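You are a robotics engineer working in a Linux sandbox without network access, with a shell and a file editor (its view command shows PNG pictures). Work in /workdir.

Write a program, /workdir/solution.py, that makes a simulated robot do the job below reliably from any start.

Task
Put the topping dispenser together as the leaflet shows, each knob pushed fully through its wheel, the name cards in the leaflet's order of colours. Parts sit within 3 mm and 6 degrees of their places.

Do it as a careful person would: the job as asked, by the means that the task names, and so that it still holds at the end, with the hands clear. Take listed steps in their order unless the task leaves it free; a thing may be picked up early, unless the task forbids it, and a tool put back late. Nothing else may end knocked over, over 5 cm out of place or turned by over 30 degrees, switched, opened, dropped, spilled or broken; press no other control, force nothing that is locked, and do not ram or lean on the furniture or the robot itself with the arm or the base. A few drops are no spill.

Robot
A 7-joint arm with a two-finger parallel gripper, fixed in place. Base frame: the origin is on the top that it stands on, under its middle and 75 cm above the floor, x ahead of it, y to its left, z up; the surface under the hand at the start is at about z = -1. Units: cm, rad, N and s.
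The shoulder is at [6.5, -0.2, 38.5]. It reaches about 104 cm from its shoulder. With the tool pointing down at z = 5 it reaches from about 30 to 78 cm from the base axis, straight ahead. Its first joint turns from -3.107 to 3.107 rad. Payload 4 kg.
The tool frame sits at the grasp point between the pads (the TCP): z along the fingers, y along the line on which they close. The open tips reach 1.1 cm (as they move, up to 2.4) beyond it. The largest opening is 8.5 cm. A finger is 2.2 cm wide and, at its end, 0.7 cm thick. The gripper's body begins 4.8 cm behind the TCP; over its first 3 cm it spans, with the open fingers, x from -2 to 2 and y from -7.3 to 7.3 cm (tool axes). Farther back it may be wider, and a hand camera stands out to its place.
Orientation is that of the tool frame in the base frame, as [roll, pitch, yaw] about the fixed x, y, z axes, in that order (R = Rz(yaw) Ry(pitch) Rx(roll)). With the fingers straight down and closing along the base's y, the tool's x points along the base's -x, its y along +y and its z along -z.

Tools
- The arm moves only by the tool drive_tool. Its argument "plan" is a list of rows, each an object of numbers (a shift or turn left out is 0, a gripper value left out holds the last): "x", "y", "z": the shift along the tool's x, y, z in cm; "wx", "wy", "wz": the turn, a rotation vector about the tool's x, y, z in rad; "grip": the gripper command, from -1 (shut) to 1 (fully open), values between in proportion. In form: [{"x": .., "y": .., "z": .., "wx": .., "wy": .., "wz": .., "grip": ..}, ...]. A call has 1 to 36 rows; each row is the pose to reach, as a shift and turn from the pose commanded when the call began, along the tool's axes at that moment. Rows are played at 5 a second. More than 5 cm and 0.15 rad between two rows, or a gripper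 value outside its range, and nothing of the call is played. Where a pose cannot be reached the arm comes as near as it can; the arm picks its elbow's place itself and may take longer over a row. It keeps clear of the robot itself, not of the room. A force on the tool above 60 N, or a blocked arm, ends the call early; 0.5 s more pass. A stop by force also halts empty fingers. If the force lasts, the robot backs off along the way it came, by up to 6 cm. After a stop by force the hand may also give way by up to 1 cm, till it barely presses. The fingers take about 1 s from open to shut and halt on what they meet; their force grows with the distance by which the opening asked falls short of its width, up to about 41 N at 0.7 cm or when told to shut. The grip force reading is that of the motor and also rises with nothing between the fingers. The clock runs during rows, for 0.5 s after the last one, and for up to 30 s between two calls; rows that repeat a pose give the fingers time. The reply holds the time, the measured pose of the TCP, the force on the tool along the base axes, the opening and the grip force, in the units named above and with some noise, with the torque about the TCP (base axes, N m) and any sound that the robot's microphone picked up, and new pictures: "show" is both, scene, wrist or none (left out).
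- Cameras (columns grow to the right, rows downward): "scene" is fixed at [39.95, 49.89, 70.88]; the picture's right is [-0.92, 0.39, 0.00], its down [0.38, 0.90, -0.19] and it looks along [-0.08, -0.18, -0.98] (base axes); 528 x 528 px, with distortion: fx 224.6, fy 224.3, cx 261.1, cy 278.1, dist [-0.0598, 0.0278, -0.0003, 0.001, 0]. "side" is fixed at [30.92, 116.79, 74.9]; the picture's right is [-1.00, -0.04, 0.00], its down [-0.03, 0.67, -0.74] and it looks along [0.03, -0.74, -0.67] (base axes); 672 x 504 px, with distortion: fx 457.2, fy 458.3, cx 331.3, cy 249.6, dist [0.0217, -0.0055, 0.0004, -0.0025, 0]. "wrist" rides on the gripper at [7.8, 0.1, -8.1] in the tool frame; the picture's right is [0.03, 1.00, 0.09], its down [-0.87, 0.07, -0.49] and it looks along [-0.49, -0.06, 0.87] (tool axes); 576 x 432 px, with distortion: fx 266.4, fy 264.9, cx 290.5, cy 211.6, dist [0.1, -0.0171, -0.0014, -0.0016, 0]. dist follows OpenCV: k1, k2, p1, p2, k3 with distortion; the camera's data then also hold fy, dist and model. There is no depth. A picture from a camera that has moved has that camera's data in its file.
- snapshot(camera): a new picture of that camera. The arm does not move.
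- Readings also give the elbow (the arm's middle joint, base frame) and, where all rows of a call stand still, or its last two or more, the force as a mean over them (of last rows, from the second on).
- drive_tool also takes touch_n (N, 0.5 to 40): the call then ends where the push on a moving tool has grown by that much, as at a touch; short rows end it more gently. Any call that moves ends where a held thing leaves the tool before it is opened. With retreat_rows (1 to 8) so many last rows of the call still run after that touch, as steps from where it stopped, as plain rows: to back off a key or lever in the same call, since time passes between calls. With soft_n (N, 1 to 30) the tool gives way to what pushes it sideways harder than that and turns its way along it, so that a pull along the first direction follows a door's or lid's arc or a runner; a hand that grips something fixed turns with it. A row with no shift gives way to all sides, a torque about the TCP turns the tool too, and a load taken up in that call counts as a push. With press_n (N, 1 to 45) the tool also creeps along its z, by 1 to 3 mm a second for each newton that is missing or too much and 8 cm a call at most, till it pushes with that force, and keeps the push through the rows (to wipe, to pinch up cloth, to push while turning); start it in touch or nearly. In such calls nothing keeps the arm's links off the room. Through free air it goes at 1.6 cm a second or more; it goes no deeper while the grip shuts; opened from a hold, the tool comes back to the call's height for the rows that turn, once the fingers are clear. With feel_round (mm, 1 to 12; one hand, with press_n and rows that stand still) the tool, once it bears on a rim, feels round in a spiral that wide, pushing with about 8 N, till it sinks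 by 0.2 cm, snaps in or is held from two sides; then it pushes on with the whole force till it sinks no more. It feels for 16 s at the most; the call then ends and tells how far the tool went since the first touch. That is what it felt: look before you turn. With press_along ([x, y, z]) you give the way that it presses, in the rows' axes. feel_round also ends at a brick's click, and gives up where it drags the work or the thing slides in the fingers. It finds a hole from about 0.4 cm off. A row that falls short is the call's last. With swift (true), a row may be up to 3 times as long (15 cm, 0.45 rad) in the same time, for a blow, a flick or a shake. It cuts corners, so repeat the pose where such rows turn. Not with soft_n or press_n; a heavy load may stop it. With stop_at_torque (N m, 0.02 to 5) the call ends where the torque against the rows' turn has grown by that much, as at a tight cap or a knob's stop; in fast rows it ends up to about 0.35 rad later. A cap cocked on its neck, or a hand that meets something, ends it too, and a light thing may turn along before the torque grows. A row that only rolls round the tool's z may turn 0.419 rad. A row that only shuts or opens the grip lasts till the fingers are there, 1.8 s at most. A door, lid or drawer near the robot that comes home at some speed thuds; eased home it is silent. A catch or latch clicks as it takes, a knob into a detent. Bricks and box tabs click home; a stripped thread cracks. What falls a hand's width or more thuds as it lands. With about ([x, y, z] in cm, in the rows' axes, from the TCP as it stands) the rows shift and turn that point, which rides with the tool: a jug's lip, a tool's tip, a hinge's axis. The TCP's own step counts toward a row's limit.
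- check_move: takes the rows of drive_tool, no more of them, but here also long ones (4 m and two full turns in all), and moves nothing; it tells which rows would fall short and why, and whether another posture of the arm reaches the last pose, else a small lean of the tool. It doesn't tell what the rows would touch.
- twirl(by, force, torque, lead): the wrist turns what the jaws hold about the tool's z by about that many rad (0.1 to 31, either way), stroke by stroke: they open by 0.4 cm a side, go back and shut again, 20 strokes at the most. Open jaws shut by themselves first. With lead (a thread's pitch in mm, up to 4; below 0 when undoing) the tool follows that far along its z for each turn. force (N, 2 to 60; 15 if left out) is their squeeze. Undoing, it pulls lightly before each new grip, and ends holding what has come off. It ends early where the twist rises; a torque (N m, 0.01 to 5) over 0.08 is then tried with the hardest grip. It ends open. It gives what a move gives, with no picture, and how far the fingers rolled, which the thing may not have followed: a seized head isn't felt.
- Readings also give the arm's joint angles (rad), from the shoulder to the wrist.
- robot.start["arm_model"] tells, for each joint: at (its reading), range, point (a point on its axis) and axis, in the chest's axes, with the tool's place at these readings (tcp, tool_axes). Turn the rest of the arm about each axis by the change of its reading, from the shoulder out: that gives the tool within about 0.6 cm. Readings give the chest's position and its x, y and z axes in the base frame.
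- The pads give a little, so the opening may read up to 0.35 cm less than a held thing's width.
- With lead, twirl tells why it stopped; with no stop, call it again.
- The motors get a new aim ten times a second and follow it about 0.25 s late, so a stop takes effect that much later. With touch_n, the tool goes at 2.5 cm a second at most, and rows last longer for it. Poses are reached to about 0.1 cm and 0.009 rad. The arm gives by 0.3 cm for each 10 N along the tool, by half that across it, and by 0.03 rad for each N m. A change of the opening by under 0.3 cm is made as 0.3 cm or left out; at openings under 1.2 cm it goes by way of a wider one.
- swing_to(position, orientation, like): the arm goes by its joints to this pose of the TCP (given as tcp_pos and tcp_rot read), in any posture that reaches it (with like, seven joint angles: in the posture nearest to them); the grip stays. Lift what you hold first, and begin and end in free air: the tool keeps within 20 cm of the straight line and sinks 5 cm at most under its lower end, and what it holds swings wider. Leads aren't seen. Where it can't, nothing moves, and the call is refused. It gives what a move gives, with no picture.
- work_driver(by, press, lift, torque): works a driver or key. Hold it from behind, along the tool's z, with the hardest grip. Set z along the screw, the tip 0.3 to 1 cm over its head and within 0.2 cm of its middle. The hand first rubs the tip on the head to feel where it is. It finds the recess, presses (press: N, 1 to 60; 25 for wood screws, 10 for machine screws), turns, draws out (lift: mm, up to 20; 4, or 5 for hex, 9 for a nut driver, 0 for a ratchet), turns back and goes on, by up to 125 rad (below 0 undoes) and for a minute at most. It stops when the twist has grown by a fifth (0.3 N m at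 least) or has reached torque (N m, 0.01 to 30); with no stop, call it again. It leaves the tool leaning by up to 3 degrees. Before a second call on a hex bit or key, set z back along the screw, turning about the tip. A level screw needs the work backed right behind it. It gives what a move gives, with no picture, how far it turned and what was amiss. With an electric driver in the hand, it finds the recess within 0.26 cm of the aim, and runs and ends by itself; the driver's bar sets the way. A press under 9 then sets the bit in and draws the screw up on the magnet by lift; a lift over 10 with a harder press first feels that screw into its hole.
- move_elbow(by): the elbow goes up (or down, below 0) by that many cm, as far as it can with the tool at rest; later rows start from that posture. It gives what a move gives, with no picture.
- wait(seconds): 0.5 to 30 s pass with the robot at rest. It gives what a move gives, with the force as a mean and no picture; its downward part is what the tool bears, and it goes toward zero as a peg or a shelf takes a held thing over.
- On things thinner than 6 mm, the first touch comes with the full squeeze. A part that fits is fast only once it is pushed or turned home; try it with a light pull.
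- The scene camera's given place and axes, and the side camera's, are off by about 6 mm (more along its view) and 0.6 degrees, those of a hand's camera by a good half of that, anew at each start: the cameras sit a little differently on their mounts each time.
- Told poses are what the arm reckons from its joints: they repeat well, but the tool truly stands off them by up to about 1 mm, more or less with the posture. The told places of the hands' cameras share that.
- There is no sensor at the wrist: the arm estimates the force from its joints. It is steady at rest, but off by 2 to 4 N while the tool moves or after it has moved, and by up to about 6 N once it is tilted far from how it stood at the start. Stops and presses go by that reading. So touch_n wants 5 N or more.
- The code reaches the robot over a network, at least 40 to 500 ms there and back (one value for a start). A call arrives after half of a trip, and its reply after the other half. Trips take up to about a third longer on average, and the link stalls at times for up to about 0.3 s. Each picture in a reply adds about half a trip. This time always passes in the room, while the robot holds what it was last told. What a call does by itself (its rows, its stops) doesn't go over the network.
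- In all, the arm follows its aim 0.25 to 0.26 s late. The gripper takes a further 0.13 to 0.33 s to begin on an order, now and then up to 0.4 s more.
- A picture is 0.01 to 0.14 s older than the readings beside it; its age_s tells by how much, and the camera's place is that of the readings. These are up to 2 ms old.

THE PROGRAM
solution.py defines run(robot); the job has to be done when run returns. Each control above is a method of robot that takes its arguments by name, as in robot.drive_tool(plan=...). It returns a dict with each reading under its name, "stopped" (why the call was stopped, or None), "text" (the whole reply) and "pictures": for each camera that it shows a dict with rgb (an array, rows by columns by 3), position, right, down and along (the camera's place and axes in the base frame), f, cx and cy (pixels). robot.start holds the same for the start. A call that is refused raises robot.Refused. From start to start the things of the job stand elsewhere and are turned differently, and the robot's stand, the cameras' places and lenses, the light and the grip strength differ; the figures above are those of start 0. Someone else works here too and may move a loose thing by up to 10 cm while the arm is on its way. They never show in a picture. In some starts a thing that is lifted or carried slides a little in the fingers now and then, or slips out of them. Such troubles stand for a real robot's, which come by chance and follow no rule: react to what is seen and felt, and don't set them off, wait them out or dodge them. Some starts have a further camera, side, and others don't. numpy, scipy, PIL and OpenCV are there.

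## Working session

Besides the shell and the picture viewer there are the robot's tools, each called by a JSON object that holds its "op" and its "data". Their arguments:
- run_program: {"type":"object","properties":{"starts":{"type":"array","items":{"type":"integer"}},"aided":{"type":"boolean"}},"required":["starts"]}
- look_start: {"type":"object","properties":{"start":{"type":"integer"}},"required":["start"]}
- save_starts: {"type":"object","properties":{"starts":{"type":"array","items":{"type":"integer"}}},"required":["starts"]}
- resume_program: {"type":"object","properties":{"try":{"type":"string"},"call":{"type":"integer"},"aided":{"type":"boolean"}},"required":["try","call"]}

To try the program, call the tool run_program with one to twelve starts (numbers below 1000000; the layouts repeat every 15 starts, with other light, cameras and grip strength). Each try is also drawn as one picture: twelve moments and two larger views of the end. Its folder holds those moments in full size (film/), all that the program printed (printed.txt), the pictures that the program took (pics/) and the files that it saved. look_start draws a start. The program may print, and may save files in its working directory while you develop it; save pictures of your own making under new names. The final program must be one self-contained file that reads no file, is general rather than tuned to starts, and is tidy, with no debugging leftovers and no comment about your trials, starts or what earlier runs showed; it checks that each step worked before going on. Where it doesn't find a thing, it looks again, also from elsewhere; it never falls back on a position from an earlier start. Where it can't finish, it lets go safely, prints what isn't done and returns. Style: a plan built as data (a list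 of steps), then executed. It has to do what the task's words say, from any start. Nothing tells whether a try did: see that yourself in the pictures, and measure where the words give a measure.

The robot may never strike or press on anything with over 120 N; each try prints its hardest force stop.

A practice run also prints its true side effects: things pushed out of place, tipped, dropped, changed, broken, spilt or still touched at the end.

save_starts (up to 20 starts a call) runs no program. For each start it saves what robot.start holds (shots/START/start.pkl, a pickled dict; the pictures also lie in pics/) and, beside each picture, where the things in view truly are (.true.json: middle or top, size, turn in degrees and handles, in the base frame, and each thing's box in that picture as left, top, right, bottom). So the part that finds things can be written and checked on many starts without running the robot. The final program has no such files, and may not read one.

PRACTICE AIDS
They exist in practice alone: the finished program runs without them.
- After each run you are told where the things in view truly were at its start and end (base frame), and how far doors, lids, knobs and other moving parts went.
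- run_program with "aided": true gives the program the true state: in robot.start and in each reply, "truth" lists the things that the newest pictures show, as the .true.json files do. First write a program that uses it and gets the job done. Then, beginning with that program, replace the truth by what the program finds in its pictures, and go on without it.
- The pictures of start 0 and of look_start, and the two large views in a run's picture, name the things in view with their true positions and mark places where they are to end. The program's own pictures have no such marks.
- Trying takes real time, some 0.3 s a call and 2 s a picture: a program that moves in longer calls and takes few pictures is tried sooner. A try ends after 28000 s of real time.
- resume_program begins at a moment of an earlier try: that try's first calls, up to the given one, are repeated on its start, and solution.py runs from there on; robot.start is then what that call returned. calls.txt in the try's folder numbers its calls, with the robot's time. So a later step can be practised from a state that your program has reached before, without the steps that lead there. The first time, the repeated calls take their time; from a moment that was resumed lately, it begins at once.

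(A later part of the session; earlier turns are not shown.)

{"op": "run_program", "data": {"starts": [65,68,69,71,73,75,76,77,78]}}

```text
start 65: the program ran to its end; ended at 1772 s after 706 calls; force stops 0; side effects: none; picture: runs/052_start65/film.png
truly, at the start (base frame, cm): topping dispenser stand middle [30.9, -1.0, 3.6], turned 49.0 degrees; crumb catcher middle [47.5, -15.8, 0.1], turned 27.0 degrees; granola name card middle [55.0, 13.4, 1.4], turned -133.0 degrees; wheel chute middle [46.6, 15.7, 2.6], turned 61.0 degrees; portion wheel middle [51.3, 22.8, 1.3], turned 40.0 degrees; dispenser knob middle [60.1, 9.8, 1.5], turned 59.0 degrees; topping hopper middle [19.3, -46.3, 5.0], turned 45.0 degrees; hopper lid middle [29.6, -36.3, 0.9], turned 40.0 degrees; raisins name card middle [60.2, 18.9, 1.4], turned -133.0 degrees; wheel chute middle [63.6, -2.4, 2.6], turned 13.0 degrees; portion wheel middle [72.5, -1.1, 1.3], turned 23.0 degrees; dispenser knob middle [65.1, 14.3, 1.5], turned 47.0 degrees; topping hopper middle [10.6, -36.7, 5.0], turned 62.0 degrees; hopper lid middle [23.2, -26.2, 0.9], turned 35.0 degrees; almonds name card middle [65.5, 24.4, 1.4], turned -133.0 degrees; wheel chute middle [81.3, 8.0, 2.6], turned 48.0 degrees
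truly, at the end (base frame, cm): topping dispenser stand middle [30.8, -0.9, 3.6], turned 48.0 degrees; crumb catcher middle [31.6, -1.7, 0.7], turned 48.0 degrees; granola name card middle [27.6, -12.2, 7.6], turned -132.0 degrees; wheel chute middle [29.8, 0.1, 9.6], turned 48.0 degrees; portion wheel middle [22.7, -7.8, 11.4], turned 50.0 degrees; dispenser knob middle [23.9, -8.9, 11.3], turned 48.0 degrees; topping hopper middle [36.8, 7.9, 18.0], turned 48.0 degrees; hopper lid middle [36.7, 7.9, 24.6], turned 48.0 degrees; raisins name card middle [34.6, -4.3, 7.6], turned -132.0 degrees; wheel chute middle [22.8, -7.8, 9.6], turned 49.0 degrees; portion wheel middle [36.8, 7.9, 11.4], turned 48.0 degrees; dispenser knob middle [31.0, -0.9, 11.3], turned 49.0 degrees; topping hopper middle [29.8, 0.2, 18.0], turned 48.0 degrees; hopper lid middle [29.8, 0.2, 24.6], turned 48.0 degrees; almonds name card middle [41.5, 3.6, 7.6], turned 48.0 degrees; wheel chute middle [36.8, 7.8, 9.6], turned 47.0 degrees

start 68: the program ran to its end; ended at 805 s after 251 calls; force stops 0; side effects: none; picture: runs/052_start68/film.png
truly, at the start (base frame, cm): topping dispenser stand middle [25.6, 26.0, 4.2], turned 114.0 degrees; crumb catcher middle [44.6, 28.8, 0.7], turned 100.0 degrees; granola name card middle [32.7, 64.7, 2.0], turned -89.0 degrees; wheel chute middle [16.2, 47.1, 3.2], turned 108.0 degrees; portion wheel middle [16.6, 67.1, 1.9], turned 78.0 degrees; dispenser knob middle [39.7, 49.7, 2.1], turned 91.0 degrees; topping hopper middle [50.6, -15.9, 5.6], turned 130.0 degrees; hopper lid middle [49.9, 2.3, 1.5], turned 111.0 degrees; raisins name card middle [32.8, 57.1, 2.0], turned -89.0 degrees; wheel chute middle [18.7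, 56.7, 3.2], turned 121.0 degrees; portion wheel middle [51.4, 60.5, 1.9], turned 91.0 degrees; dispenser knob middle [38.9, 57.7, 2.1], turned 69.0 degrees; topping hopper middle [37.4, -18.0, 5.6], turned 74.0 degrees; hopper lid middle [39.0, -3.0, 1.5], turned 77.0 degrees; almonds name card middle [33.0, 49.5, 2.0], turned 91.0 degrees; wheel chute middle [50.4, 49.4, 3.2], turned 96.0 degrees
truly, at the end (base frame, cm): topping dispenser stand middle [25.6, 26.0, 4.2], turned 114.0 degrees; crumb catcher middle [44.6, 28.8, 0.7], turned 100.0 degrees; granola name card middle [32.7, 64.7, 2.0], turned -89.0 degrees; wheel chute middle [16.2, 47.1, 3.2], turned 108.0 degrees; portion wheel middle [16.6, 67.1, 1.9], turned 78.0 degrees; dispenser knob middle [39.7, 49.7, 2.1], turned 91.0 degrees; topping hopper middle [50.6, -15.9, 5.6], turned 130.0 degrees; hopper lid middle [49.9, 2.3, 1.5], turned 111.0 degrees; raisins name card middle [32.8, 57.1, 2.0], turned -89.0 degrees; wheel chute middle [18.7, 56.7, 3.2], turned 121.0 degrees; portion wheel middle [51.4, 60.5, 1.9], turned 91.0 degrees; dispenser knob middle [38.9, 57.7, 2.1], turned 69.0 degrees; topping hopper middle [37.4, -18.0, 5.6], turned 74.0 degrees; hopper lid middle [39.0, -3.0, 1.5], turned 77.0 degrees; almonds name card middle [33.0, 49.5, 2.0], turned 91.0 degrees; wheel chute middle [50.4, 49.4, 3.2], turned 96.0 degrees
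[180] crumb catcher (middle): no grasp brings it there
RuntimeError('TOO LONG')

start 69: the program ran to its end; ended at 228 s after 72 calls; force stops 0; side effects: none; picture: runs/052_start69/film.png
truly, at the start (base frame, cm): topping dispenser stand middle [24.9, 18.4, 3.8], turned 79.0 degrees; crumb catcher middle [45.4, 23.7, 0.3], turned 95.0 degrees; granola name card middle [22.5, 61.5, 1.6], turned 113.0 degrees; wheel chute middle [46.1, 43.3, 2.8], turned 97.0 degrees; portion wheel middle [20.1, 45.9, 1.5], turned 107.0 degrees; dispenser knob middle [34.2, 48.8, 1.7], turned 80.0 degrees; topping hopper middle [56.3, -14.8, 5.2], turned 97.0 degrees; hopper lid middle [51.3, 3.0, 1.1], turned 101.0 degrees; raisins name card middle [25.5, 54.5, 1.6], turned -66.0 degrees; wheel chute middle [9.9, 43.5, 2.8], turned 119.0 degrees; portion wheel middle [43.0, 55.3, 1.5], turned 85.0 degrees; dispenser knob middle [32.3, 57.0, 1.7], turned 111.0 degrees; topping hopper middle [42.1, -18.6, 5.2], turned 85.0 degrees; hopper lid middle [39.6, -0.5, 1.1], turned 121.0 degrees; almonds name card middle [28.5, 47.5, 1.6], turned 113.0 degrees; wheel chute middle [44.2, 64.3, 2.8], turned 68.0 degrees
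truly, at the end (base frame, cm): topping dispenser stand middle [24.9, 18.4, 3.8], turned 79.0 degrees; crumb catcher middle [45.4, 23.7, 0.3], turned 95.0 degrees; granola name card middle [22.5, 61.5, 1.6], turned 113.0 degrees; wheel chute middle [46.1, 43.3, 2.8], turned 97.0 degrees; portion wheel middle [20.1, 45.9, 1.5], turned 107.0 degrees; dispenser knob middle [34.2, 48.8, 1.7], turned 80.0 degrees; topping hopper middle [56.3, -14.8, 5.2], turned 97.0 degrees; hopper lid middle [51.3, 3.0, 1.1], turned 101.0 degrees; raisins name card middle [25.5, 54.5, 1.6], turned -66.0 degrees; wheel chute middle [9.9, 43.5, 2.8], turned 119.0 degrees; portion wheel middle [43.0, 55.3, 1.5], turned 85.0 degrees; dispenser knob middle [32.3, 57.0, 1.7], turned 111.0 degrees; topping hopper middle [42.1, -18.6, 5.2], turned 85.0 degrees; hopper lid middle [39.6, -0.5, 1.1], turned 121.0 degrees; almonds name card middle [28.5, 47.5, 1.6], turned 113.0 degrees; wheel chute middle [44.2, 64.3, 2.8], turned 68.0 degrees
Nothing is done: the leaflet wasn't found.

start 71: the program ran to its end; ended at 1855 s after 770 calls; force stops 0; side effects: none; picture: runs/052_start71/film.png
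truly, at the start (base frame, cm): topping dispenser stand middle [29.0, -21.9, 3.5], turned 27.0 degrees; crumb catcher middle [37.2, -35.9, 0.0], turned 25.0 degrees; granola name card middle [62.2, -1.6, 1.3], turned -143.0 degrees; wheel chute middle [43.3, 2.0, 2.5], turned 35.0 degrees; portion wheel middle [78.5, -15.8, 1.2], turned 34.0 degrees; dispenser knob middle [54.0, -14.9, 1.4], turned -12.0 degrees; topping hopper middle [6.2, -56.2, 4.9], turned 22.0 degrees; hopper lid middle [16.1, -49.6, 0.8], turned 38.0 degrees; raisins name card middle [50.0, -10.7, 1.3], turned -143.0 degrees; wheel chute middle [53.8, 0.8, 2.5], turned 6.0 degrees; portion wheel middle [63.1, -22.3, 1.2], turned 45.0 degrees; dispenser knob middle [60.1, -11.4, 1.4], turned -31.0 degrees; topping hopper middle [0.0, -43.8, 4.9], turned 21.0 degrees; hopper lid middle [10.9, -39.1, 0.8], turned 27.0 degrees; almonds name card middle [56.1, -6.1, 1.3], turned -143.0 degrees; wheel chute middle [69.9, -19.7, 2.5], turned 24.0 degrees
truly, at the end (base frame, cm): topping dispenser stand middle [28.9, -21.8, 3.5], turned 27.0 degrees; crumb catcher middle [29.6, -22.8, 0.6], turned 27.0 degrees; granola name card middle [21.9, -31.1, 7.5], turned -153.0 degrees; wheel chute middle [28.4, -20.7, 9.5], turned 27.0 degrees; portion wheel middle [37.7, -15.8, 11.3], turned 27.0 degrees; dispenser knob middle [38.4, -17.1, 11.2], turned 27.0 degrees; topping hopper middle [37.8, -15.8, 17.9], turned 27.0 degrees; hopper lid middle [19.1, -25.4, 24.5], turned 27.0 degrees; raisins name card middle [31.3, -26.3, 7.5], turned -153.0 degrees; wheel chute middle [37.8, -15.8, 9.5], turned 27.0 degrees; portion wheel middle [19.1, -25.3, 11.3], turned 28.0 degrees; dispenser knob middle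 [29.1, -21.9, 11.2], turned 27.0 degrees; topping hopper middle [28.4, -20.7, 17.9], turned 27.0 degrees; hopper lid middle [37.9, -15.8, 24.5], turned 27.0 degrees; almonds name card middle [40.6, -21.6, 7.5], turned -153.0 degrees; wheel chute middle [19.1, -25.4, 9.5], turned 27.0 degrees
[158] wheel (left): it slipped out of the fingers

start 73: the program ran to its end; ended at 1813 s after 744 calls; force stops 0; side effects: none; picture: runs/052_start73/film.png
truly, at the start (base frame, cm): topping dispenser stand middle [32.4, -9.7, 4.1], turned 49.0 degrees; crumb catcher middle [43.3, -25.1, 0.6], turned 37.0 degrees; granola name card middle [64.5, 11.3, 1.9], turned 38.0 degrees; wheel chute middle [73.7, -4.7, 3.1], turned 38.0 degrees; portion wheel middle [61.8, 25.9, 1.9], turned 15.0 degrees; dispenser knob middle [62.6, 1.2, 1.9], turned 108.0 degrees; topping hopper middle [14.9, -50.1, 5.6], turned 48.0 degrees; hopper lid middle [23.9, -41.5, 1.5], turned 34.0 degrees; raisins name card middle [58.5, 6.5, 1.9], turned -142.0 degrees; wheel chute middle [83.5, 1.4, 3.1], turned 41.0 degrees; portion wheel middle [64.6, -9.7, 1.9], turned 13.0 degrees; dispenser knob middle [68.7, 6.0, 2.1], turned 38.0 degrees; topping hopper middle [4.3, -39.9, 5.6], turned 36.0 degrees; hopper lid middle [18.2, -30.8, 1.5], turned 30.0 degrees; almonds name card middle [70.5, 16.0, 1.9], turned 38.0 degrees; wheel chute middle [47.2, 7.8, 3.1], turned 50.0 degrees
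truly, at the end (base frame, cm): topping dispenser stand middle [32.3, -9.6, 4.1], turned 49.0 degrees; crumb catcher middle [33.2, -10.3, 1.2], turned 49.0 degrees; granola name card middle [29.3, -20.9, 8.1], turned 49.0 degrees; wheel chute middle [31.3, -8.8, 10.1], turned 50.0 degrees; portion wheel middle [24.4, -16.6, 12.0], turned 50.0 degrees; dispenser knob middle [39.3, -1.8, 11.9], turned 49.0 degrees; topping hopper middle [38.2, -0.7, 18.5], turned 49.0 degrees; hopper lid middle [38.3, -0.6, 25.1], turned 49.0 degrees; raisins name card middle [36.2, -12.9, 8.1], turned -130.0 degrees; wheel chute middle [38.2, -0.7, 10.1], turned 49.0 degrees; portion wheel middle [31.3, -8.7, 12.0], turned 50.0 degrees; dispenser knob middle [25.6, -17.7, 11.9], turned 49.0 degrees; topping hopper middle [24.5, -16.7, 18.5], turned 49.0 degrees; hopper lid middle [31.2, -8.6, 25.1], turned 49.0 degrees; almonds name card middle [43.0, -5.0, 8.1], turned -131.0 degrees; wheel chute middle [24.4, -16.7, 10.1], turned 49.0 degrees
[632] orange card (left): it slipped out of the fingers

start 75: the program ran to its end; ended at 1781 s after 752 calls; force stops 0; side effects: none; picture: runs/052_start75/film.png
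truly, at the start (base frame, cm): topping dispenser stand middle [27.9, 28.1, 3.3], turned 101.0 degrees; crumb catcher middle [40.9, 36.1, -0.2], turned 104.0 degrees; granola name card middle [22.5, 56.2, 1.1], turned 107.0 degrees; wheel chute middle [11.3, 48.4, 2.3], turned 77.0 degrees; portion wheel middle [39.1, 63.4, 1.1], turned 90.0 degrees; dispenser knob middle [28.0, 60.0, 1.3], turned 58.0 degrees; topping hopper middle [55.9, -3.0, 4.8], turned 91.0 degrees; hopper lid middle [48.1, 14.1, 0.7], turned 123.0 degrees; raisins name card middle [20.2, 63.5, 1.1], turned -73.0 degrees; wheel chute middle [8.5, 60.3, 2.3], turned 85.0 degrees; portion wheel middle [37.9, 70.3, 1.1], turned 115.0 degrees; dispenser knob middle [25.8, 66.4, 1.3], turned 98.0 degrees; topping hopper middle [42.0, -8.4, 4.8], turned 98.0 degrees; hopper lid middle [36.8, 2.7, 0.7], turned 76.0 degrees; almonds name card middle [17.9, 70.7, 1.1], turned 107.0 degrees; wheel chute middle [9.6, 72.6, 2.3], turned 130.0 degrees
truly, at the end (base frame, cm): topping dispenser stand middle [27.8, 28.1, 3.3], turned 101.0 degrees; crumb catcher middle [29.0, 28.3, 0.4], turned 101.0 degrees; granola name card middle [34.9, 18.9, 7.3], turned 101.0 degrees; wheel chute middle [26.4, 27.9, 9.3], turned 101.0 degrees; portion wheel middle [28.6, 17.7, 11.1], turned 102.0 degrees; dispenser knob middle [27.8, 28.2, 11.1], turned 102.0 degrees; topping hopper middle [26.4, 27.9, 17.7], turned 101.0 degrees; hopper lid middle [26.3, 27.8, 24.3], turned 101.0 degrees; raisins name card middle [32.8, 29.1, 7.3], turned 101.0 degrees; wheel chute middle [28.5, 17.7, 9.3], turned 101.0 degrees; portion wheel middle [26.4, 27.9, 11.1], turned 101.0 degrees; dispenser knob middle [30.1, 18.0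, 11.1], turned 102.0 degrees; topping hopper middle [24.3, 38.3, 17.7], turned 102.0 degrees; hopper lid middle [24.3, 38.3, 24.3], turned 102.0 degrees; almonds name card middle [30.6, 39.5, 7.3], turned -79.0 degrees; wheel chute middle [24.4, 38.2, 9.3], turned 102.0 degrees

start 76: the program ran to its end; ended at 1843 s after 787 calls; force stops 0; side effects: none; picture: runs/052_start76/film.png
truly, at the start (base frame, cm): topping dispenser stand middle [28.4, 21.9, 4.0], turned 84.0 degrees; crumb catcher middle [50.3, 18.9, 0.5], turned 85.0 degrees; granola name card middle [35.8, 53.5, 1.8], turned 81.0 degrees; wheel chute middle [24.2, 47.5, 3.0], turned 94.0 degrees; portion wheel middle [22.6, 66.7, 1.8], turned 70.0 degrees; dispenser knob middle [39.9, 44.1, 2.0], turned 102.0 degrees; topping hopper middle [52.4, -19.1, 5.5], turned 91.0 degrees; hopper lid middle [51.0, -7.4, 1.4], turned 87.0 degrees; raisins name card middle [34.5, 46.0, 1.8], turned -99.0 degrees; wheel chute middle [29.2, 55.5, 3.0], turned 62.0 degrees; portion wheel middle [53.4, 56.4, 1.8], turned 104.0 degrees; dispenser knob middle [41.3, 50.6, 2.0], turned 98.0 degrees; topping hopper middle [38.7, -15.8, 5.5], turned 95.0 degrees; hopper lid middle [39.9, -2.9, 1.4], turned 78.0 degrees; almonds name card middle [37.0, 61.0, 1.8], turned 81.0 degrees; wheel chute middle [54.7, 44.6, 3.0], turned 73.0 degrees
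truly, at the end (base frame, cm): topping dispenser stand middle [28.2, 22.0, 4.0], turned 84.0 degrees; crumb catcher middle [29.4, 21.8, 1.1], turned 84.0 degrees; granola name card middle [32.1, 11.0, 8.0], turned 84.0 degrees; wheel chute middle [26.9, 22.2, 10.0], turned 84.0 degrees; portion wheel middle [28.0, 32.6, 11.9], turned -100.0 degrees; dispenser knob middle [27.1, 11.6, 11.8], turned 84.0 degrees; topping hopper middle [28.0, 32.6, 18.4], turned 84.0 degrees; hopper lid middle [27.9, 32.6, 25.0], turned 84.0 degrees; raisins name card middle [33.3, 21.4, 8.0], turned -96.0 degrees; wheel chute middle [28.0, 32.6, 10.0], turned 84.0 degrees; portion wheel middle [25.7, 11.7, 11.9], turned -95.0 degrees; dispenser knob middle [28.4, 22.0, 11.8], turned 83.0 degrees; topping hopper middle [26.9, 22.2, 18.4], turned 84.0 degrees; hopper lid middle [26.9, 22.2, 25.0], turned 84.0 degrees; almonds name card middle [34.5, 31.8, 8.0], turned -96.0 degrees; wheel chute middle [25.7, 11.7, 10.0], turned 84.0 degrees
[148] wheel (left): it slipped out of the fingers
[646] lid (left): it slipped out of the fingers

start 77: the program ran to its end; ended at 1798 s after 759 calls; force stops 0; side effects: none; picture: runs/052_start77/film.png
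truly, at the start (base frame, cm): topping dispenser stand middle [36.2, 12.7, 4.3], turned 46.0 degrees; crumb catcher middle [56.3, 0.2, 0.8], turned 55.0 degrees; granola name card middle [66.5, 37.0, 2.1], turned -127.0 degrees; wheel chute middle [83.8, 28.5, 3.3], turned 58.0 degrees; portion wheel middle [54.6, 39.6, 2.1], turned 27.0 degrees; dispenser knob middle [64.1, 21.9, 2.2], turned 57.0 degrees; topping hopper middle [33.7, -33.9, 5.7], turned 60.0 degrees; hopper lid middle [44.6, -23.7, 1.6], turned 33.0 degrees; raisins name card middle [61.9, 30.9, 2.1], turned 53.0 degrees; wheel chute middle [75.3, 14.3, 3.3], turned 13.0 degrees; portion wheel middle [81.6, 22.1, 2.1], turned 58.0 degrees; dispenser knob middle [67.2, 26.0, 2.2], turned 51.0 degrees; topping hopper middle [23.5, -29.6, 5.7], turned 47.0 degrees; hopper lid middle [34.6, -16.7, 1.6], turned 55.0 degrees; almonds name card middle [57.3, 24.9, 2.1], turned 53.0 degrees; wheel chute middle [62.5, 45.6, 3.3], turned 89.0 degrees
truly, at the end (base frame, cm): topping dispenser stand middle [36.0, 12.9, 4.3], turned 46.0 degrees; crumb catcher middle [36.8, 11.9, 1.4], turned 46.0 degrees; granola name card middle [32.5, 1.7, 8.3], turned 46.0 degrees; wheel chute middle [42.3, 21.4, 10.3], turned -133.0 degrees; portion wheel middle [27.8, 6.2, 12.2], turned 58.0 degrees; dispenser knob middle [28.9, 5.1, 12.1], turned 46.0 degrees; topping hopper middle [35.0, 13.8, 18.7], turned 47.0 degrees; hopper lid middle [35.0, 13.8, 25.3], turned 47.0 degrees; raisins name card middle [39.8, 9.4, 8.3], turned -134.0 degrees; wheel chute middle [27.8, 6.1, 10.3], turned 47.0 degrees; portion wheel middle [42.3, 21.5, 12.1], turned 48.0 degrees; dispenser knob middle [36.2, 12.7, 12.1], turned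 47.0 degrees; topping hopper middle [42.2, 21.4, 18.7], turned 47.0 degrees; hopper lid middle [42.2, 21.4, 25.3], turned 47.0 degrees; almonds name card middle [47.0, 17.0, 8.3], turned 46.0 degrees; wheel chute middle [35.1, 13.8, 10.3], turned 47.0 degrees
[174] wheel (middle): the fingers didn't close on it
[705] teal card (right): it isn't where it was

start 78: the program ran to its end; ended at 2189 s after 847 calls; force stops 0; side effects: none; picture: runs/052_start78/film.png
truly, at the start (base frame, cm): topping dispenser stand middle [28.1, 13.4, 4.3], turned 88.0 degrees; crumb catcher middle [49.3, 15.3, 0.8], turned 98.0 degrees; granola name card middle [31.6, 46.4, 2.1], turned -88.0 degrees; wheel chute middle [26.1, 38.5, 3.3], turned 99.0 degrees; portion wheel middle [51.5, 39.2, 2.0], turned 81.0 degrees; dispenser knob middle [39.4, 46.2, 2.2], turned 101.0 degrees; topping hopper middle [53.3, -22.7, 5.7], turned 75.0 degrees; hopper lid middle [49.5, -7.4, 1.6], turned 76.0 degrees; raisins name card middle [31.0, 61.6, 2.1], turned -88.0 degrees; wheel chute middle [20.8, 49.4, 3.3], turned 65.0 degrees; portion wheel middle [19.3, 62.3, 2.0], turned 96.0 degrees; dispenser knob middle [37.5, 52.0, 2.2], turned 87.0 degrees; topping hopper middle [35.5, -21.6, 5.7], turned 96.0 degrees; hopper lid middle [37.2, -10.5, 1.6], turned 90.0 degrees; almonds name card middle [31.3, 54.0, 2.1], turned -88.0 degrees; wheel chute middle [51.5, 46.5, 3.3], turned 73.0 degrees
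truly, at the end (base frame, cm): topping dispenser stand middle [23.0, 14.2, 4.3], turned 71.0 degrees; crumb catcher middle [24.2, 13.8, 1.4], turned 71.0 degrees; granola name card middle [24.3, 2.6, 8.3], turned -109.0 degrees; wheel chute middle [18.2, 4.7, 10.3], turned 71.0 degrees; portion wheel middle [18.1, 4.6, 12.1], turned 72.0 degrees; dispenser knob middle [19.5, 4.2, 12.0], turned 70.0 degrees; topping hopper middle [21.8, 14.7, 18.7], turned 70.0 degrees; hopper lid middle [21.8, 14.7, 25.3], turned 70.0 degrees; raisins name card middle [28.3, -2.1, 0.2], turned -69.0 degrees; wheel chute middle [21.8, 14.7, 10.3], turned 70.0 degrees; portion wheel middle [21.8, 14.7, 12.1], turned -105.0 degrees; dispenser knob middle [23.1, 14.3, 12.0], turned 71.0 degrees; topping hopper middle [25.3, 24.6, 18.7], turned 71.0 degrees; hopper lid middle [25.3, 24.6, 25.3], turned 71.0 degrees; almonds name card middle [31.5, 53.9, 2.0], turned -88.0 degrees; wheel chute middle [25.3, 24.5, 10.3], turned 71.0 degrees
[54] crumb catcher (middle): it slipped out of the fingers
[192] wheel (middle): it slipped out of the fingers
[774] purple card (middle): it didn't go in
[779] purple card (middle): it wasn't found
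[797] purple card (middle): no grasp brings it there
[811] purple card (middle): no grasp brings it there
[822] purple card (middle): no grasp brings it there
[833] purple card (middle): no grasp brings it there
RuntimeError('NOT DONE purple card (middle) no grasp brings it there')
```

```bash
cd /workdir; cat dev/ln.sh; for s in 68 69; do echo == $s; wc -l runs/052_start$s/log.txt; cut -c1-200 runs/052_start$s/log.txt | grep -v -E "^\S* ?(drive_tool|check_move|swing_to|snapshot)" | head -70; done
```

```text
#!/bin/bash
# ln.sh run from to  (call numbers)
awk -v a="$2" -v b="$3" '{n=substr($1,2)+0} n>=a && n<=b' /workdir/runs/$1/log.txt | if [ -z "$ALL" ]; then grep -v "swing_to.*[0-9] *$" | awk '!/drive_tool/ || /touch_n|press_n|soft_n|stopped|left/'; else cat; fi | sed "s/{'position.*} //; s/the force on the tool changed by as much.*/TOUCH/; s/drive_tool//; s/{'touch_n': \([0-9]*\)}/t\1/; s/-0\.00/0/g; s/0\.00/0/g; s/-0\.0 /0 /g; s/ 0\.0 / 0 /g; s/ [0-9]*s\]//; s/  */ /g" | cut -c1-${W:-150}
== 68
236 runs/052_start68/log.txt
[1 3s]     swing_to 0 {'position': [47.69015820368589, 19.44044004007218, 40.0], 'like': [0.26392101403841955, 0.39480273847792174, 0.0, 1.4160619013397697, -0.26254299790028646, 1.3831592101076968, 1
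[2 3s]  search stand [([27.0, 25.0, 4.0], 0.74)] cpu 3
[3 8s]     swing_to 0 {'position': [30.507581668399034, 20.05987057825198, 35.884041966681764], 'like': [0.4451778973712856, 0.13230793703041227, -1.0408340855860843e-17, 1.9167921594060653, -0.265496
[4 8s]   settle stand 0.69 11.09 0.07 0.20 / -0.1 0.2 0.0
[5 10s]     swing_to 0 {'position': [57.98549553107297, 5.747222016607711, 31.83443301021301], 'like': [-0.04350827383988842, 0.5786659353970358, 6.938893903907228e-18, 1.3848201103386304, -0.28074264
[7 13s]     swing_to 0 {'position': [27.638989183225018, -7.2177134818829405, 31.834433010213022], 'like': [-0.613229790315886, 0.03199305665590202, 8.907805049140904e-16, 2.1826475224938937, -0.24079
[9 17s]     swing_to 0 {'position': [19.59266518784839, 17.256674978713157, 31.834433010213], 'like': [0.5342661176564262, -0.14459556933742784, 4.996003610813204e-16, 2.342701518574988, -0.3249426841
[11 20s]     swing_to 0 {'position': [47.6397389211663, 29.96312102145608, 31.83443301021303], 'like': [0.4851738658205383, 0.47113169092127916, 2.7755575615628914e-17, 1.5719147630827754, -0.27699651
[13 22s]     swing_to 0 {'position': [39.59341492578969, 54.437509482052164, 31.834433010212997], 'like': [0.9087645517998832, 0.762364826772916, 4.163336342344337e-17, 1.040348344639873, -0.242325802
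[15 25s]     swing_to 0 {'position': [12.715552422330509, 44.40006590815755, 31.834433010213015], 'like': [1.2417035338604, 0.4000623550004739, 3.0357660829594124e-17, 1.6886717325827398, -0.301326874
[17 28s]     swing_to 0 {'position': [0.9266310648325478, 66.80724087136578, 31.834433010213026], 'like': [1.5611328196487206, 0.8040815833670505, 0.0, 0.9582663072717607, -0.19952204420476316, 1.2005
[18 28s] TROUBLE in look_at the camera can't be brought into place
[18 28s]  search leaflet [([1.0, 45.0, 13.0], 0.85)] cpu 12
[19 38s]     swing_to 0 {'position': [23.17573881916651, 41.73278436560085, 20.805692015113188], 'like': [1.279124596452375, 0.9082959016839864, -2.0816681711721685e-17, 1.2265227756916572, 0.14452409
[21 46s]     swing_to 0 {'position': [27.463656434920125, 36.66007208899032, 18.309931934498376], 'like': [0.5207215913487466, 0.7716923700013656, -3.599551212651875e-17, 1.9351868686981988, -0.972136
[23 48s]     drive_tool 1  [27.4  36.73 22.  ] F [-0.9, -0.8, -2.1] w 8.53 0.0 
[24 51s]     swing_to 0 {'position': [14.916573343019419, 31.203757433184627, 17.6466301600068], 'like': [1.1806224338542401, 0.6503782752171037, 0.00499999999999999, 1.8809205485214373, -0.1470673832
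[25 55s]     drive_tool 17  [10.   42.83 21.91] F [-0.8, -2.1, 0.0] w 8.53 0.0 
[26 56s]     drive_tool 2  [ 9.95 42.73 18.84] F [-0.5, -0.5, -0.3] w 8.53 0.0 
[27 57s]     drive_tool 2 {'touch_n': 15} [ 9.97 42.72 18.82] F [-0.4, -0.5, -0.4] w 8.53 0.0 
[29 61s]     swing_to 0 {'position': [26.143505675064425, 42.936093215612225, 19.63346660725089], 'like': [1.0474874759551847, 0.9786018392232445, -4.163336342344337e-17, 1.110746339373862, -0.1299209
[31 68s]     swing_to 0 {'position': [32.964099800755676, 24.829042974270553, 18.80989111717413], 'like': [0.33554012188265714, 0.8520120357875148, 1.8214596497756474e-17, 1.6679910155726185, -0.51028
[33 76s]     swing_to 0 {'position': [36.900676440516406, 28.92963030349498, 18.000000000000004], 'like': [0.5013516326498699, 1.0326140166727023, 1.3877787807814457e-17, 1.2367700664867916, -0.346823
[34 76s]     drive_tool 1  [36.97 28.95 16.01] F [-2.7, -0.5, -2.0] w 8.53 0.1 
[35 77s]     drive_tool 2 {'touch_n': 15} [36.94 28.93 16.02] F [-1.7, -0.2, -1.6] w 8.53 0.1 
[36 77s]  search tray [([38.0, 57.0, 1.0], 0.84)] cpu 22
[36 77s]  search crumb catcher [([45.0, 29.0, 1.0], 0.87)] cpu 30
[36 77s]  search lid [([21.0, -3.0, 1.0], 0.85), ([39.0, -3.0, 1.0], 0.84), ([50.0, 2.0, 1.0], 0.87)] cpu 38
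[36 77s]  search chute [([50.0, 49.0, 3.0], 0.82), ([19.0, 57.0, 3.0], 0.84)] cpu 61
[36 77s]  search wheel [([51.0, 60.0, 2.0], 0.86), ([49.0, 71.0, 2.0], 0.84), ([17.0, 67.0, 2.0], 0.84)] cpu 70
[36 77s]  search hopper [([23.0, -17.0, 6.0], 0.82), ([51.0, -16.0, 6.0], 0.72)] cpu 87
[37 112s]     swing_to 0 {'position': [68.05138342893677, -0.6317157533769855, 23.385370631779644], 'like': [-0.21619387237503257, 1.1607276947822593, -1.3877787807814457e-17, 0.5730583001369473, -0.4
[39 114s]     swing_to 0 {'position': [53.19396722752293, -6.032690842845357, 23.385370631779647], 'like': [-0.28409060602565295, 0.8936702340885215, 2.42861286636753e-17, 1.1639340192584562, -0.24269
[41 117s]     swing_to 0 {'position': [34.40294241210131, -14.22704172538684, 23.385370631779658], 'like': [-0.5691049183249455, 0.6270892795245203, 1.0408340855860843e-17, 1.7380630440082427, -0.1118
[43 119s]     swing_to 0 {'position': [25.70893598794146, 5.709777286097103, 23.385370631779658], 'like': [-0.1690863901724553, 0.38234338683421887, 1.3877787807814457e-17, 2.2471035451660186, -0.3548
[45 122s]     swing_to 0 {'position': [44.499960803363095, 13.904128168638572, 23.385370631779647], 'like': [0.05982949427485357, 0.6757153878162446, 0.0, 1.6345392552964113, -0.4088175473070228, 1.22
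[47 125s]     swing_to 0 {'position': [63.29098561878473, 22.098479051180043, 23.385370631779644], 'like': [0.1620636022730226, 1.141760831691826, 6.938893903907228e-18, 0.6156092477922579, -0.4216191
[49 127s]     swing_to 0 {'position': [54.596979194624865, 42.03529806266397, 23.385370631779654], 'like': [0.4812668420950086, 1.070599665620486, -9.107298248878237e-18, 0.774390998043135, -0.4995301
[51 132s]     swing_to 0 {'position': [35.80595437920324, 33.840947180122505, 23.385370631779637], 'like': [0.5119694780206795, 0.6276688696839413, -1.3877787807814457e-17, 1.7368326852456055, -0.6001
[53 134s]     swing_to 0 {'position': [17.01492956378161, 25.64659629758104, 23.385370631779644], 'like': [0.5900758753440167, 0.31294576139961516, 4.163336342344337e-17, 2.3854559337492174, -0.818511
[55 137s]     swing_to 0 {'position': [15.836593454106442, 46.697146883549806, 19.34135018147615], 'like': [0.9057085508032151, 0.824178368320807, 0.0, 1.714645104928969, -0.8847370313773086, 1.076237
[57 140s]     swing_to 0 {'position': [34.627618269528085, 54.89149776609127, 19.34135018147613], 'like': [0.7609680979554994, 1.1825481073112907, -2.7755575615628914e-17, 0.8225145292965755, -0.70355
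[59 146s]     swing_to 0 {'position': [41.9693641564572, 59.17874128107481, 23.385370631779654], 'like': [0.819845849171069, 0.9129418040312307, 3.8163916471489756e-17, 1.1218383041265343, -0.58857395
[61 148s]     swing_to 0 {'position': [35.44427938164314, 73.87932023098352, 19.38478577515205], 'like': [0.9568618856995689, 1.1323867958125755, 1.6046192152785466e-17, 0.9401430084365812, -0.9381315
[63 150s]     swing_to 0 {'position': [18.417941530883525, 73.71458520309038, 23.385370631779654], 'like': [1.214529716304388, 1.064394334594727, -1.3877787807814457e-17, 0.7881754809490384, -0.531104
[65 155s]     swing_to 0 {'position': [7.142587029946579, 66.63396589503373, 19.341350181476145], 'like': [1.2193510543418231, 1.0491713988976925, -1.734723475976807e-17, 1.141906070785299, -0.9019272
[66 155s]  search chute [] cpu 108
[66 155s]  search hopper [] cpu 121
[67 189s]     swing_to 0 {'position': [55.819339342223465, 8.759312468127508, 25.379325888134183], 'like': [0.13343222262093546, 0.4732176357577802, 0.0, 1.8173276344973117, -0.11763997893331513, 0.60
[69 191s]     swing_to 0 {'position': [38.357095234215606, 6.809615868932714, 25.41770833660534], 'like': [0.43715599907758973, 0.2267920411502377, -3.469446951953614e-17, 2.2243852646902655, 0.418444
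[71 193s]     swing_to 0 {'position': [26.938352890709194, 0.5489612670998083, 25.63812380463494], 'like': [0.3198138089166157, 0.1393097295838544, 1.3877787807814457e-17, 2.3346769400117102, 0.261816
[73 196s]     swing_to 0 {'position': [13.353930414598551, 19.722493190571893, 25.638123804634937], 'like': [1.4139837971974467, 0.18280631657749877, -3.471400576494788e-18, 2.276217154837527, 0.17147
[75 198s]     swing_to 0 {'position': [32.144955230020194, 27.916844073113346, 25.63812380463495], 'like': [0.9919748957144285, 0.4577897591819426, -9.71445146547012e-17, 1.8341432957442008, 0.2544108
[77 200s]     swing_to 0 {'position': [48.45411362547738, 34.940785762958114, 25.417708336605354], 'like': [0.8346529938252368, 0.7063350745804237, 2.7755575615628914e-17, 1.3702884894252734, 0.294862
[79 203s]     swing_to 0 {'position': [39.76010720131754, 54.87760477444205, 25.41770833660535], 'like': [1.1363007502373565, 1.0166946708503146, 2.0816681711721685e-17, 0.7249651892543667, 0.24624394
[81 205s]     swing_to 0 {'position': [23.450948805860342, 47.85366308459729, 25.63812380463495], 'like': [1.3161002611673651, 0.7540250644049239, -6.938893903907228e-18, 1.2666615894682365, 0.1612577
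[83 207s]     swing_to 0 {'position': [4.659923990438699, 39.659312202055816, 25.63812380463493], 'like': [1.6641397072358657, 0.5529391509227816, -6.938893903907228e-18, 1.6594855109534699, 0.0826101
[85 210s]     swing_to 0 {'position': [3.220354378467621, 58.45970360278336, 25.78273911787843], 'like': [1.5258419185363068, 0.9321881523283172, 6.938893903907228e-18, 0.8934849228371035, -0.17580875
[87 212s]     swing_to 0 {'position': [17.010824311607074, 62.188612748994565, 26.41351453295948], 'like': [1.3955571190421079, 0.8895230406470309, 0.0, 0.9273916692498618, 0.0, 1.3246779436929004, 1.
[89 215s]     swing_to 0 {'position': [29.737320069743895, 68.56976950257928, 25.379325888134208], 'like': [1.3263845107920955, 1.0450355339617576, 0.0, 0.6648729625694095, 0.21888403514579324, 1.2803
[91 218s]     swing_to 0 {'position': [18.29917275570441, 81.9759179152551, 23.031846103393143], 'like': [1.5516992596146604, 1.2350266088712907, 4.336808689942018e-19, 0.4166364673361496, 0.393971230
[93 220s]     swing_to 0 {'position': [5.951367036383155, 76.57524525863116, 25.59974135616379], 'like': [1.6157839398024556, 1.1189653849704493, -8.673617379884035e-19, 0.4959943864614166, 0.11441047
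[95 221s]     drive_tool 2  [ 5.99 75.42 32.02] F [-0.4, -1.0, -1.2] w 8.53 0.0 
[96 224s]     drive_tool 8  [-15.28  69.49  25.42] F [0.9, -1.8, -0.9] w 8.53 0.1 
[97 224s]  search chute [] cpu 142
[97 224s]  search hopper [] cpu 156
[98 256s]     drive_tool 2  [-14.84  68.42  32.05] F [-0.6, -1.7, -1.4] w 8.53 0.1 
[99 259s]     swing_to 0 {'position': [40.90030419568654, 55.40285481706689, 31.999999999999982], 'like': [0.8910531897440106, 1.0224774382284343, -1.1102230246251565e-16, 0.5021037033458006, -0.25264
[100 260s]     drive_tool 5  [40.97 55.48 17.4 ] F [-0.7, -0.2, -0.7] w 8.53 0.0 
[101 261s]     drive_tool 2 {'touch_n': 15} [40.89 55.41 17.33] F [-0.6, -0.1, -1.6] w 8.53 0.0 
== 69
148 runs/052_start69/log.txt
[1 2s]     swing_to 0 {'position': [47.69015820368589, 19.440440040072176, 40.0], 'like': [0.2639210140384195, 0.39480273847792174, 0.0, 1.4160619013397697, -0.26254299790028646, 1.3831592101076968, 1
[2 2s]  search stand [([25.0, 19.0, 4.0], 0.93)] cpu 4
[3 8s]     swing_to 0 {'position': [28.92689376934673, 15.615489649658672, 35.97805114892941], 'like': [0.33493973166430335, 0.0594554806742596, -5.551115123125783e-17, 1.9968165625874807, -0.25148200
[4 8s]   settle stand 0.91 -0.11 0.10 -0.03 / 0.1 -0.2 0.0
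[5 13s]     swing_to 0 {'position': [42.1772181703966, -25.770059630614547, 31.647537847248287], 'like': [-0.7511521669825816, 0.524834317603721, 2.7755575615628914e-17, 1.486532046937313, -0.19675536
[7 16s]     swing_to 0 {'position': [17.74144160387867, -28.639139096806005, 33.442963229703594], 'like': [-1.3750085557099898, 0.21932177575877293, -0.008499999999999982, 1.8940257983562927, -0.19354
[8 18s]     swing_to 0 {'position': [4.789748303982319, -16.573333760683738, 31.647537847248287], 'like': [-1.9840171114199796, -0.08635644848245416, 3.8163916471489756e-17, 2.303051596712585, -0.2000
[10 22s]     swing_to 0 {'position': [19.53771832986973, -7.978600250071835, 31.659477981616423], 'like': [-0.891327625610169, -0.1308754028979361, 0.03399999999999999, 2.3382037686519093, -0.21479064
[11 25s]     swing_to 0 {'position': [18.41410069278379, 8.218234159477445, 31.647537847248284], 'like': [0.14034474877966208, -0.17075080579587215, -2.7755575615628914e-17, 2.369407537303818, -0.2325
[13 28s]     swing_to 0 {'position': [47.256583369667545, 0.06875794327763529, 31.647537847248273], 'like': [-0.19016903756003542, 0.3678629958646171, -1.0408340855860843e-17, 1.746524493149251, -0.28
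[15 31s]     swing_to 0 {'position': [54.282301722098076, 26.447816552950613, 31.647537847248273], 'like': [0.3552096463028795, 0.6426421512357984, -1.3877787807814457e-17, 1.2744867221434486, -0.2763
[17 34s]     swing_to 0 {'position': [24.48773730536186, 35.815339346428416, 31.64753784724828], 'like': [0.9018814927548725, 0.3623394586867795, 5.0306980803327406e-17, 1.755140434952896, -0.28126712
[19 37s]     swing_to 0 {'position': [28.572831091325696, 59.895869307261805, 31.647537847248316], 'like': [1.0907455301004174, 0.8050304598311109, 1.734723475976807e-18, 0.9624492322392468, -0.258886
[21 41s]     swing_to 0 {'position': [57.41531376820946, 51.746393091062004, 31.647537847248284], 'like': [0.7048657384585455, 1.03191985838812, 1.3877787807814457e-17, 0.4930514898781118, -0.19998771
[22 41s]  search leaflet [] cpu 14
[22 41s] TROUBLE in look_at the camera can't be brought into place
[22 41s] TROUBLE in look_at the camera can't be brought into place
[22 41s] TROUBLE in look_at the camera can't be brought into place
[22 41s] TROUBLE in look_at the camera can't be brought into place
[22 41s] TROUBLE in look_at the camera can't be brought into place
[22 41s] TROUBLE in look_at the camera can't be brought into place
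[22 41s] TROUBLE in look_at the camera can't be brought into place
[22 41s] TROUBLE in look_at the camera can't be brought into place
[22 41s] TROUBLE in look_at the camera can't be brought into place
[22 41s] TROUBLE in look_at the camera can't be brought into place
[22 41s] TROUBLE in look_at the camera can't be brought into place
[22 41s] TROUBLE in look_at the camera can't be brought into place
[22 41s] TROUBLE in look_at the camera can't be brought into place
[22 41s] TROUBLE in look_at the camera can't be brought into place
[22 41s] TROUBLE in look_at the camera can't be brought into place
[22 41s]  search leaflet [] cpu 24
[22 41s] TROUBLE in look_at the camera can't be brought into place
[22 41s] TROUBLE in look_at the camera can't be brought into place
[22 41s] TROUBLE in look_at the camera can't be brought into place
[22 41s] TROUBLE in look_at the camera can't be brought into place
[22 41s] TROUBLE in look_at the camera can't be brought into place
[22 41s] TROUBLE in look_at the camera can't be brought into place
[22 41s] TROUBLE in look_at the camera can't be brought into place
[22 41s] TROUBLE in look_at the camera can't be brought into place
[22 41s] TROUBLE in look_at the camera can't be brought into place
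[22 41s] TROUBLE in look_at the camera can't be brought into place
[22 41s] TROUBLE in look_at the camera can't be brought into place
[22 41s] TROUBLE in look_at the camera can't be brought into place
[22 41s] TROUBLE in look_at the camera can't be brought into place
[22 41s] TROUBLE in look_at the camera can't be brought into place
[22 41s] TROUBLE in look_at the camera can't be brought into place
[22 41s]  search leaflet [] cpu 35
[23 75s]     swing_to 0 {'position': [41.74871422702068, 28.948737988292528, 40.0], 'like': [0.5082671093176255, 0.39480273847792213, -3.0357660829594124e-17, 1.4160619013397695, -0.26254299790028646,
[24 75s]  search stand [([25.0, 19.0, 4.0], 0.89)] cpu 38
[25 81s]     swing_to 0 {'position': [28.79535572323592, 15.633094201513721, 36.00866148523305], 'like': [0.3369249542035502, 0.056349851791415884, -2.5673907444456745e-16, 1.999092612202851, -0.25169
[26 81s]   settle stand 0.92 -0.15 -0.04 -0.03 / -0.0 0.1 0.1
[27 86s]     swing_to 0 {'position': [42.187007837365215, -25.806209972307013, 31.677855147234514], 'like': [-0.7515507487073652, 0.5252131296341944, 7.632783294297951e-17, 1.4848047602436163, -0.1966
[29 88s]     swing_to 0 {'position': [17.788024777839738, -28.672491178828626, 33.481947042924745], 'like': [-1.374429812729946, 0.22148189581894528, -0.008499999999999524, 1.891784538604433, -0.19411
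[30 91s]     swing_to 0 {'position': [4.798315024482068, -16.6157084126753, 31.67785514723452], 'like': [-1.9828596254598918, -0.08603620836210946, 9.54097911787244e-16, 2.3015690772088657, -0.2002329
[32 95s]     swing_to 0 {'position': [19.558845203714224, -7.9897818642911025, 31.687824277287994], 'like': [-0.8769641301659068, -0.13220817805719026, 0.0465, 2.3373465022738675, -0.21298531175823246
[33 98s]     swing_to 0 {'position': [18.417700539408507, 8.176835394062058, 31.67785514723452], 'like': [0.1380717396681863, -0.17141635611438055, 0.0, 2.368693004547735, -0.2319706235164649, 1.11533
[35 102s]     swing_to 0 {'position': [47.26140616276114, 0.03358348816135326, 31.677855147234517], 'like': [-0.19096923739640426, 0.36772046450112345, -2.42861286636753e-17, 1.7456195080945491, -0.28
[37 105s]     swing_to 0 {'position': [54.28215764131664, 26.413617984410525, 31.677855147234503], 'like': [0.35462497309406876, 0.6421059514343231, 4.0766001685454967e-17, 1.2744544033314305, -0.2763
[39 108s]     swing_to 0 {'position': [24.48637027811153, 35.77491646758923, 31.67785514723452], 'like': [0.9013062593498148, 0.3612867466672606, -4.2934406030425976e-17, 1.755647835467725, -0.2811261
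[41 112s]     swing_to 0 {'position': [28.566497190200316, 59.85642231499878, 31.677855147234535], 'like': [1.09053933292193, 0.8037832844659918, 9.71445146547012e-17, 0.9639402581086897, -0.258916729
[43 114s]     swing_to 0 {'position': [57.41020281355295, 51.71317040909806, 31.677855147234535], 'like': [0.7045397811034385, 1.0307169249706882, 1.3877787807814457e-17, 0.49467312800398083, -0.20005
[44 114s]  search leaflet [] cpu 49
[44 114s] TROUBLE in look_at the camera can't be brought into place
[44 114s] TROUBLE in look_at the camera can't be brought into place
[44 114s] TROUBLE in look_at the camera can't be brought into place
[44 114s] TROUBLE in look_at the camera can't be brought into place
[44 114s] TROUBLE in look_at the camera can't be brought into place
[44 114s] TROUBLE in look_at the camera can't be brought into place
[44 114s] TROUBLE in look_at the camera can't be brought into place
[44 114s] TROUBLE in look_at the camera can't be brought into place
```

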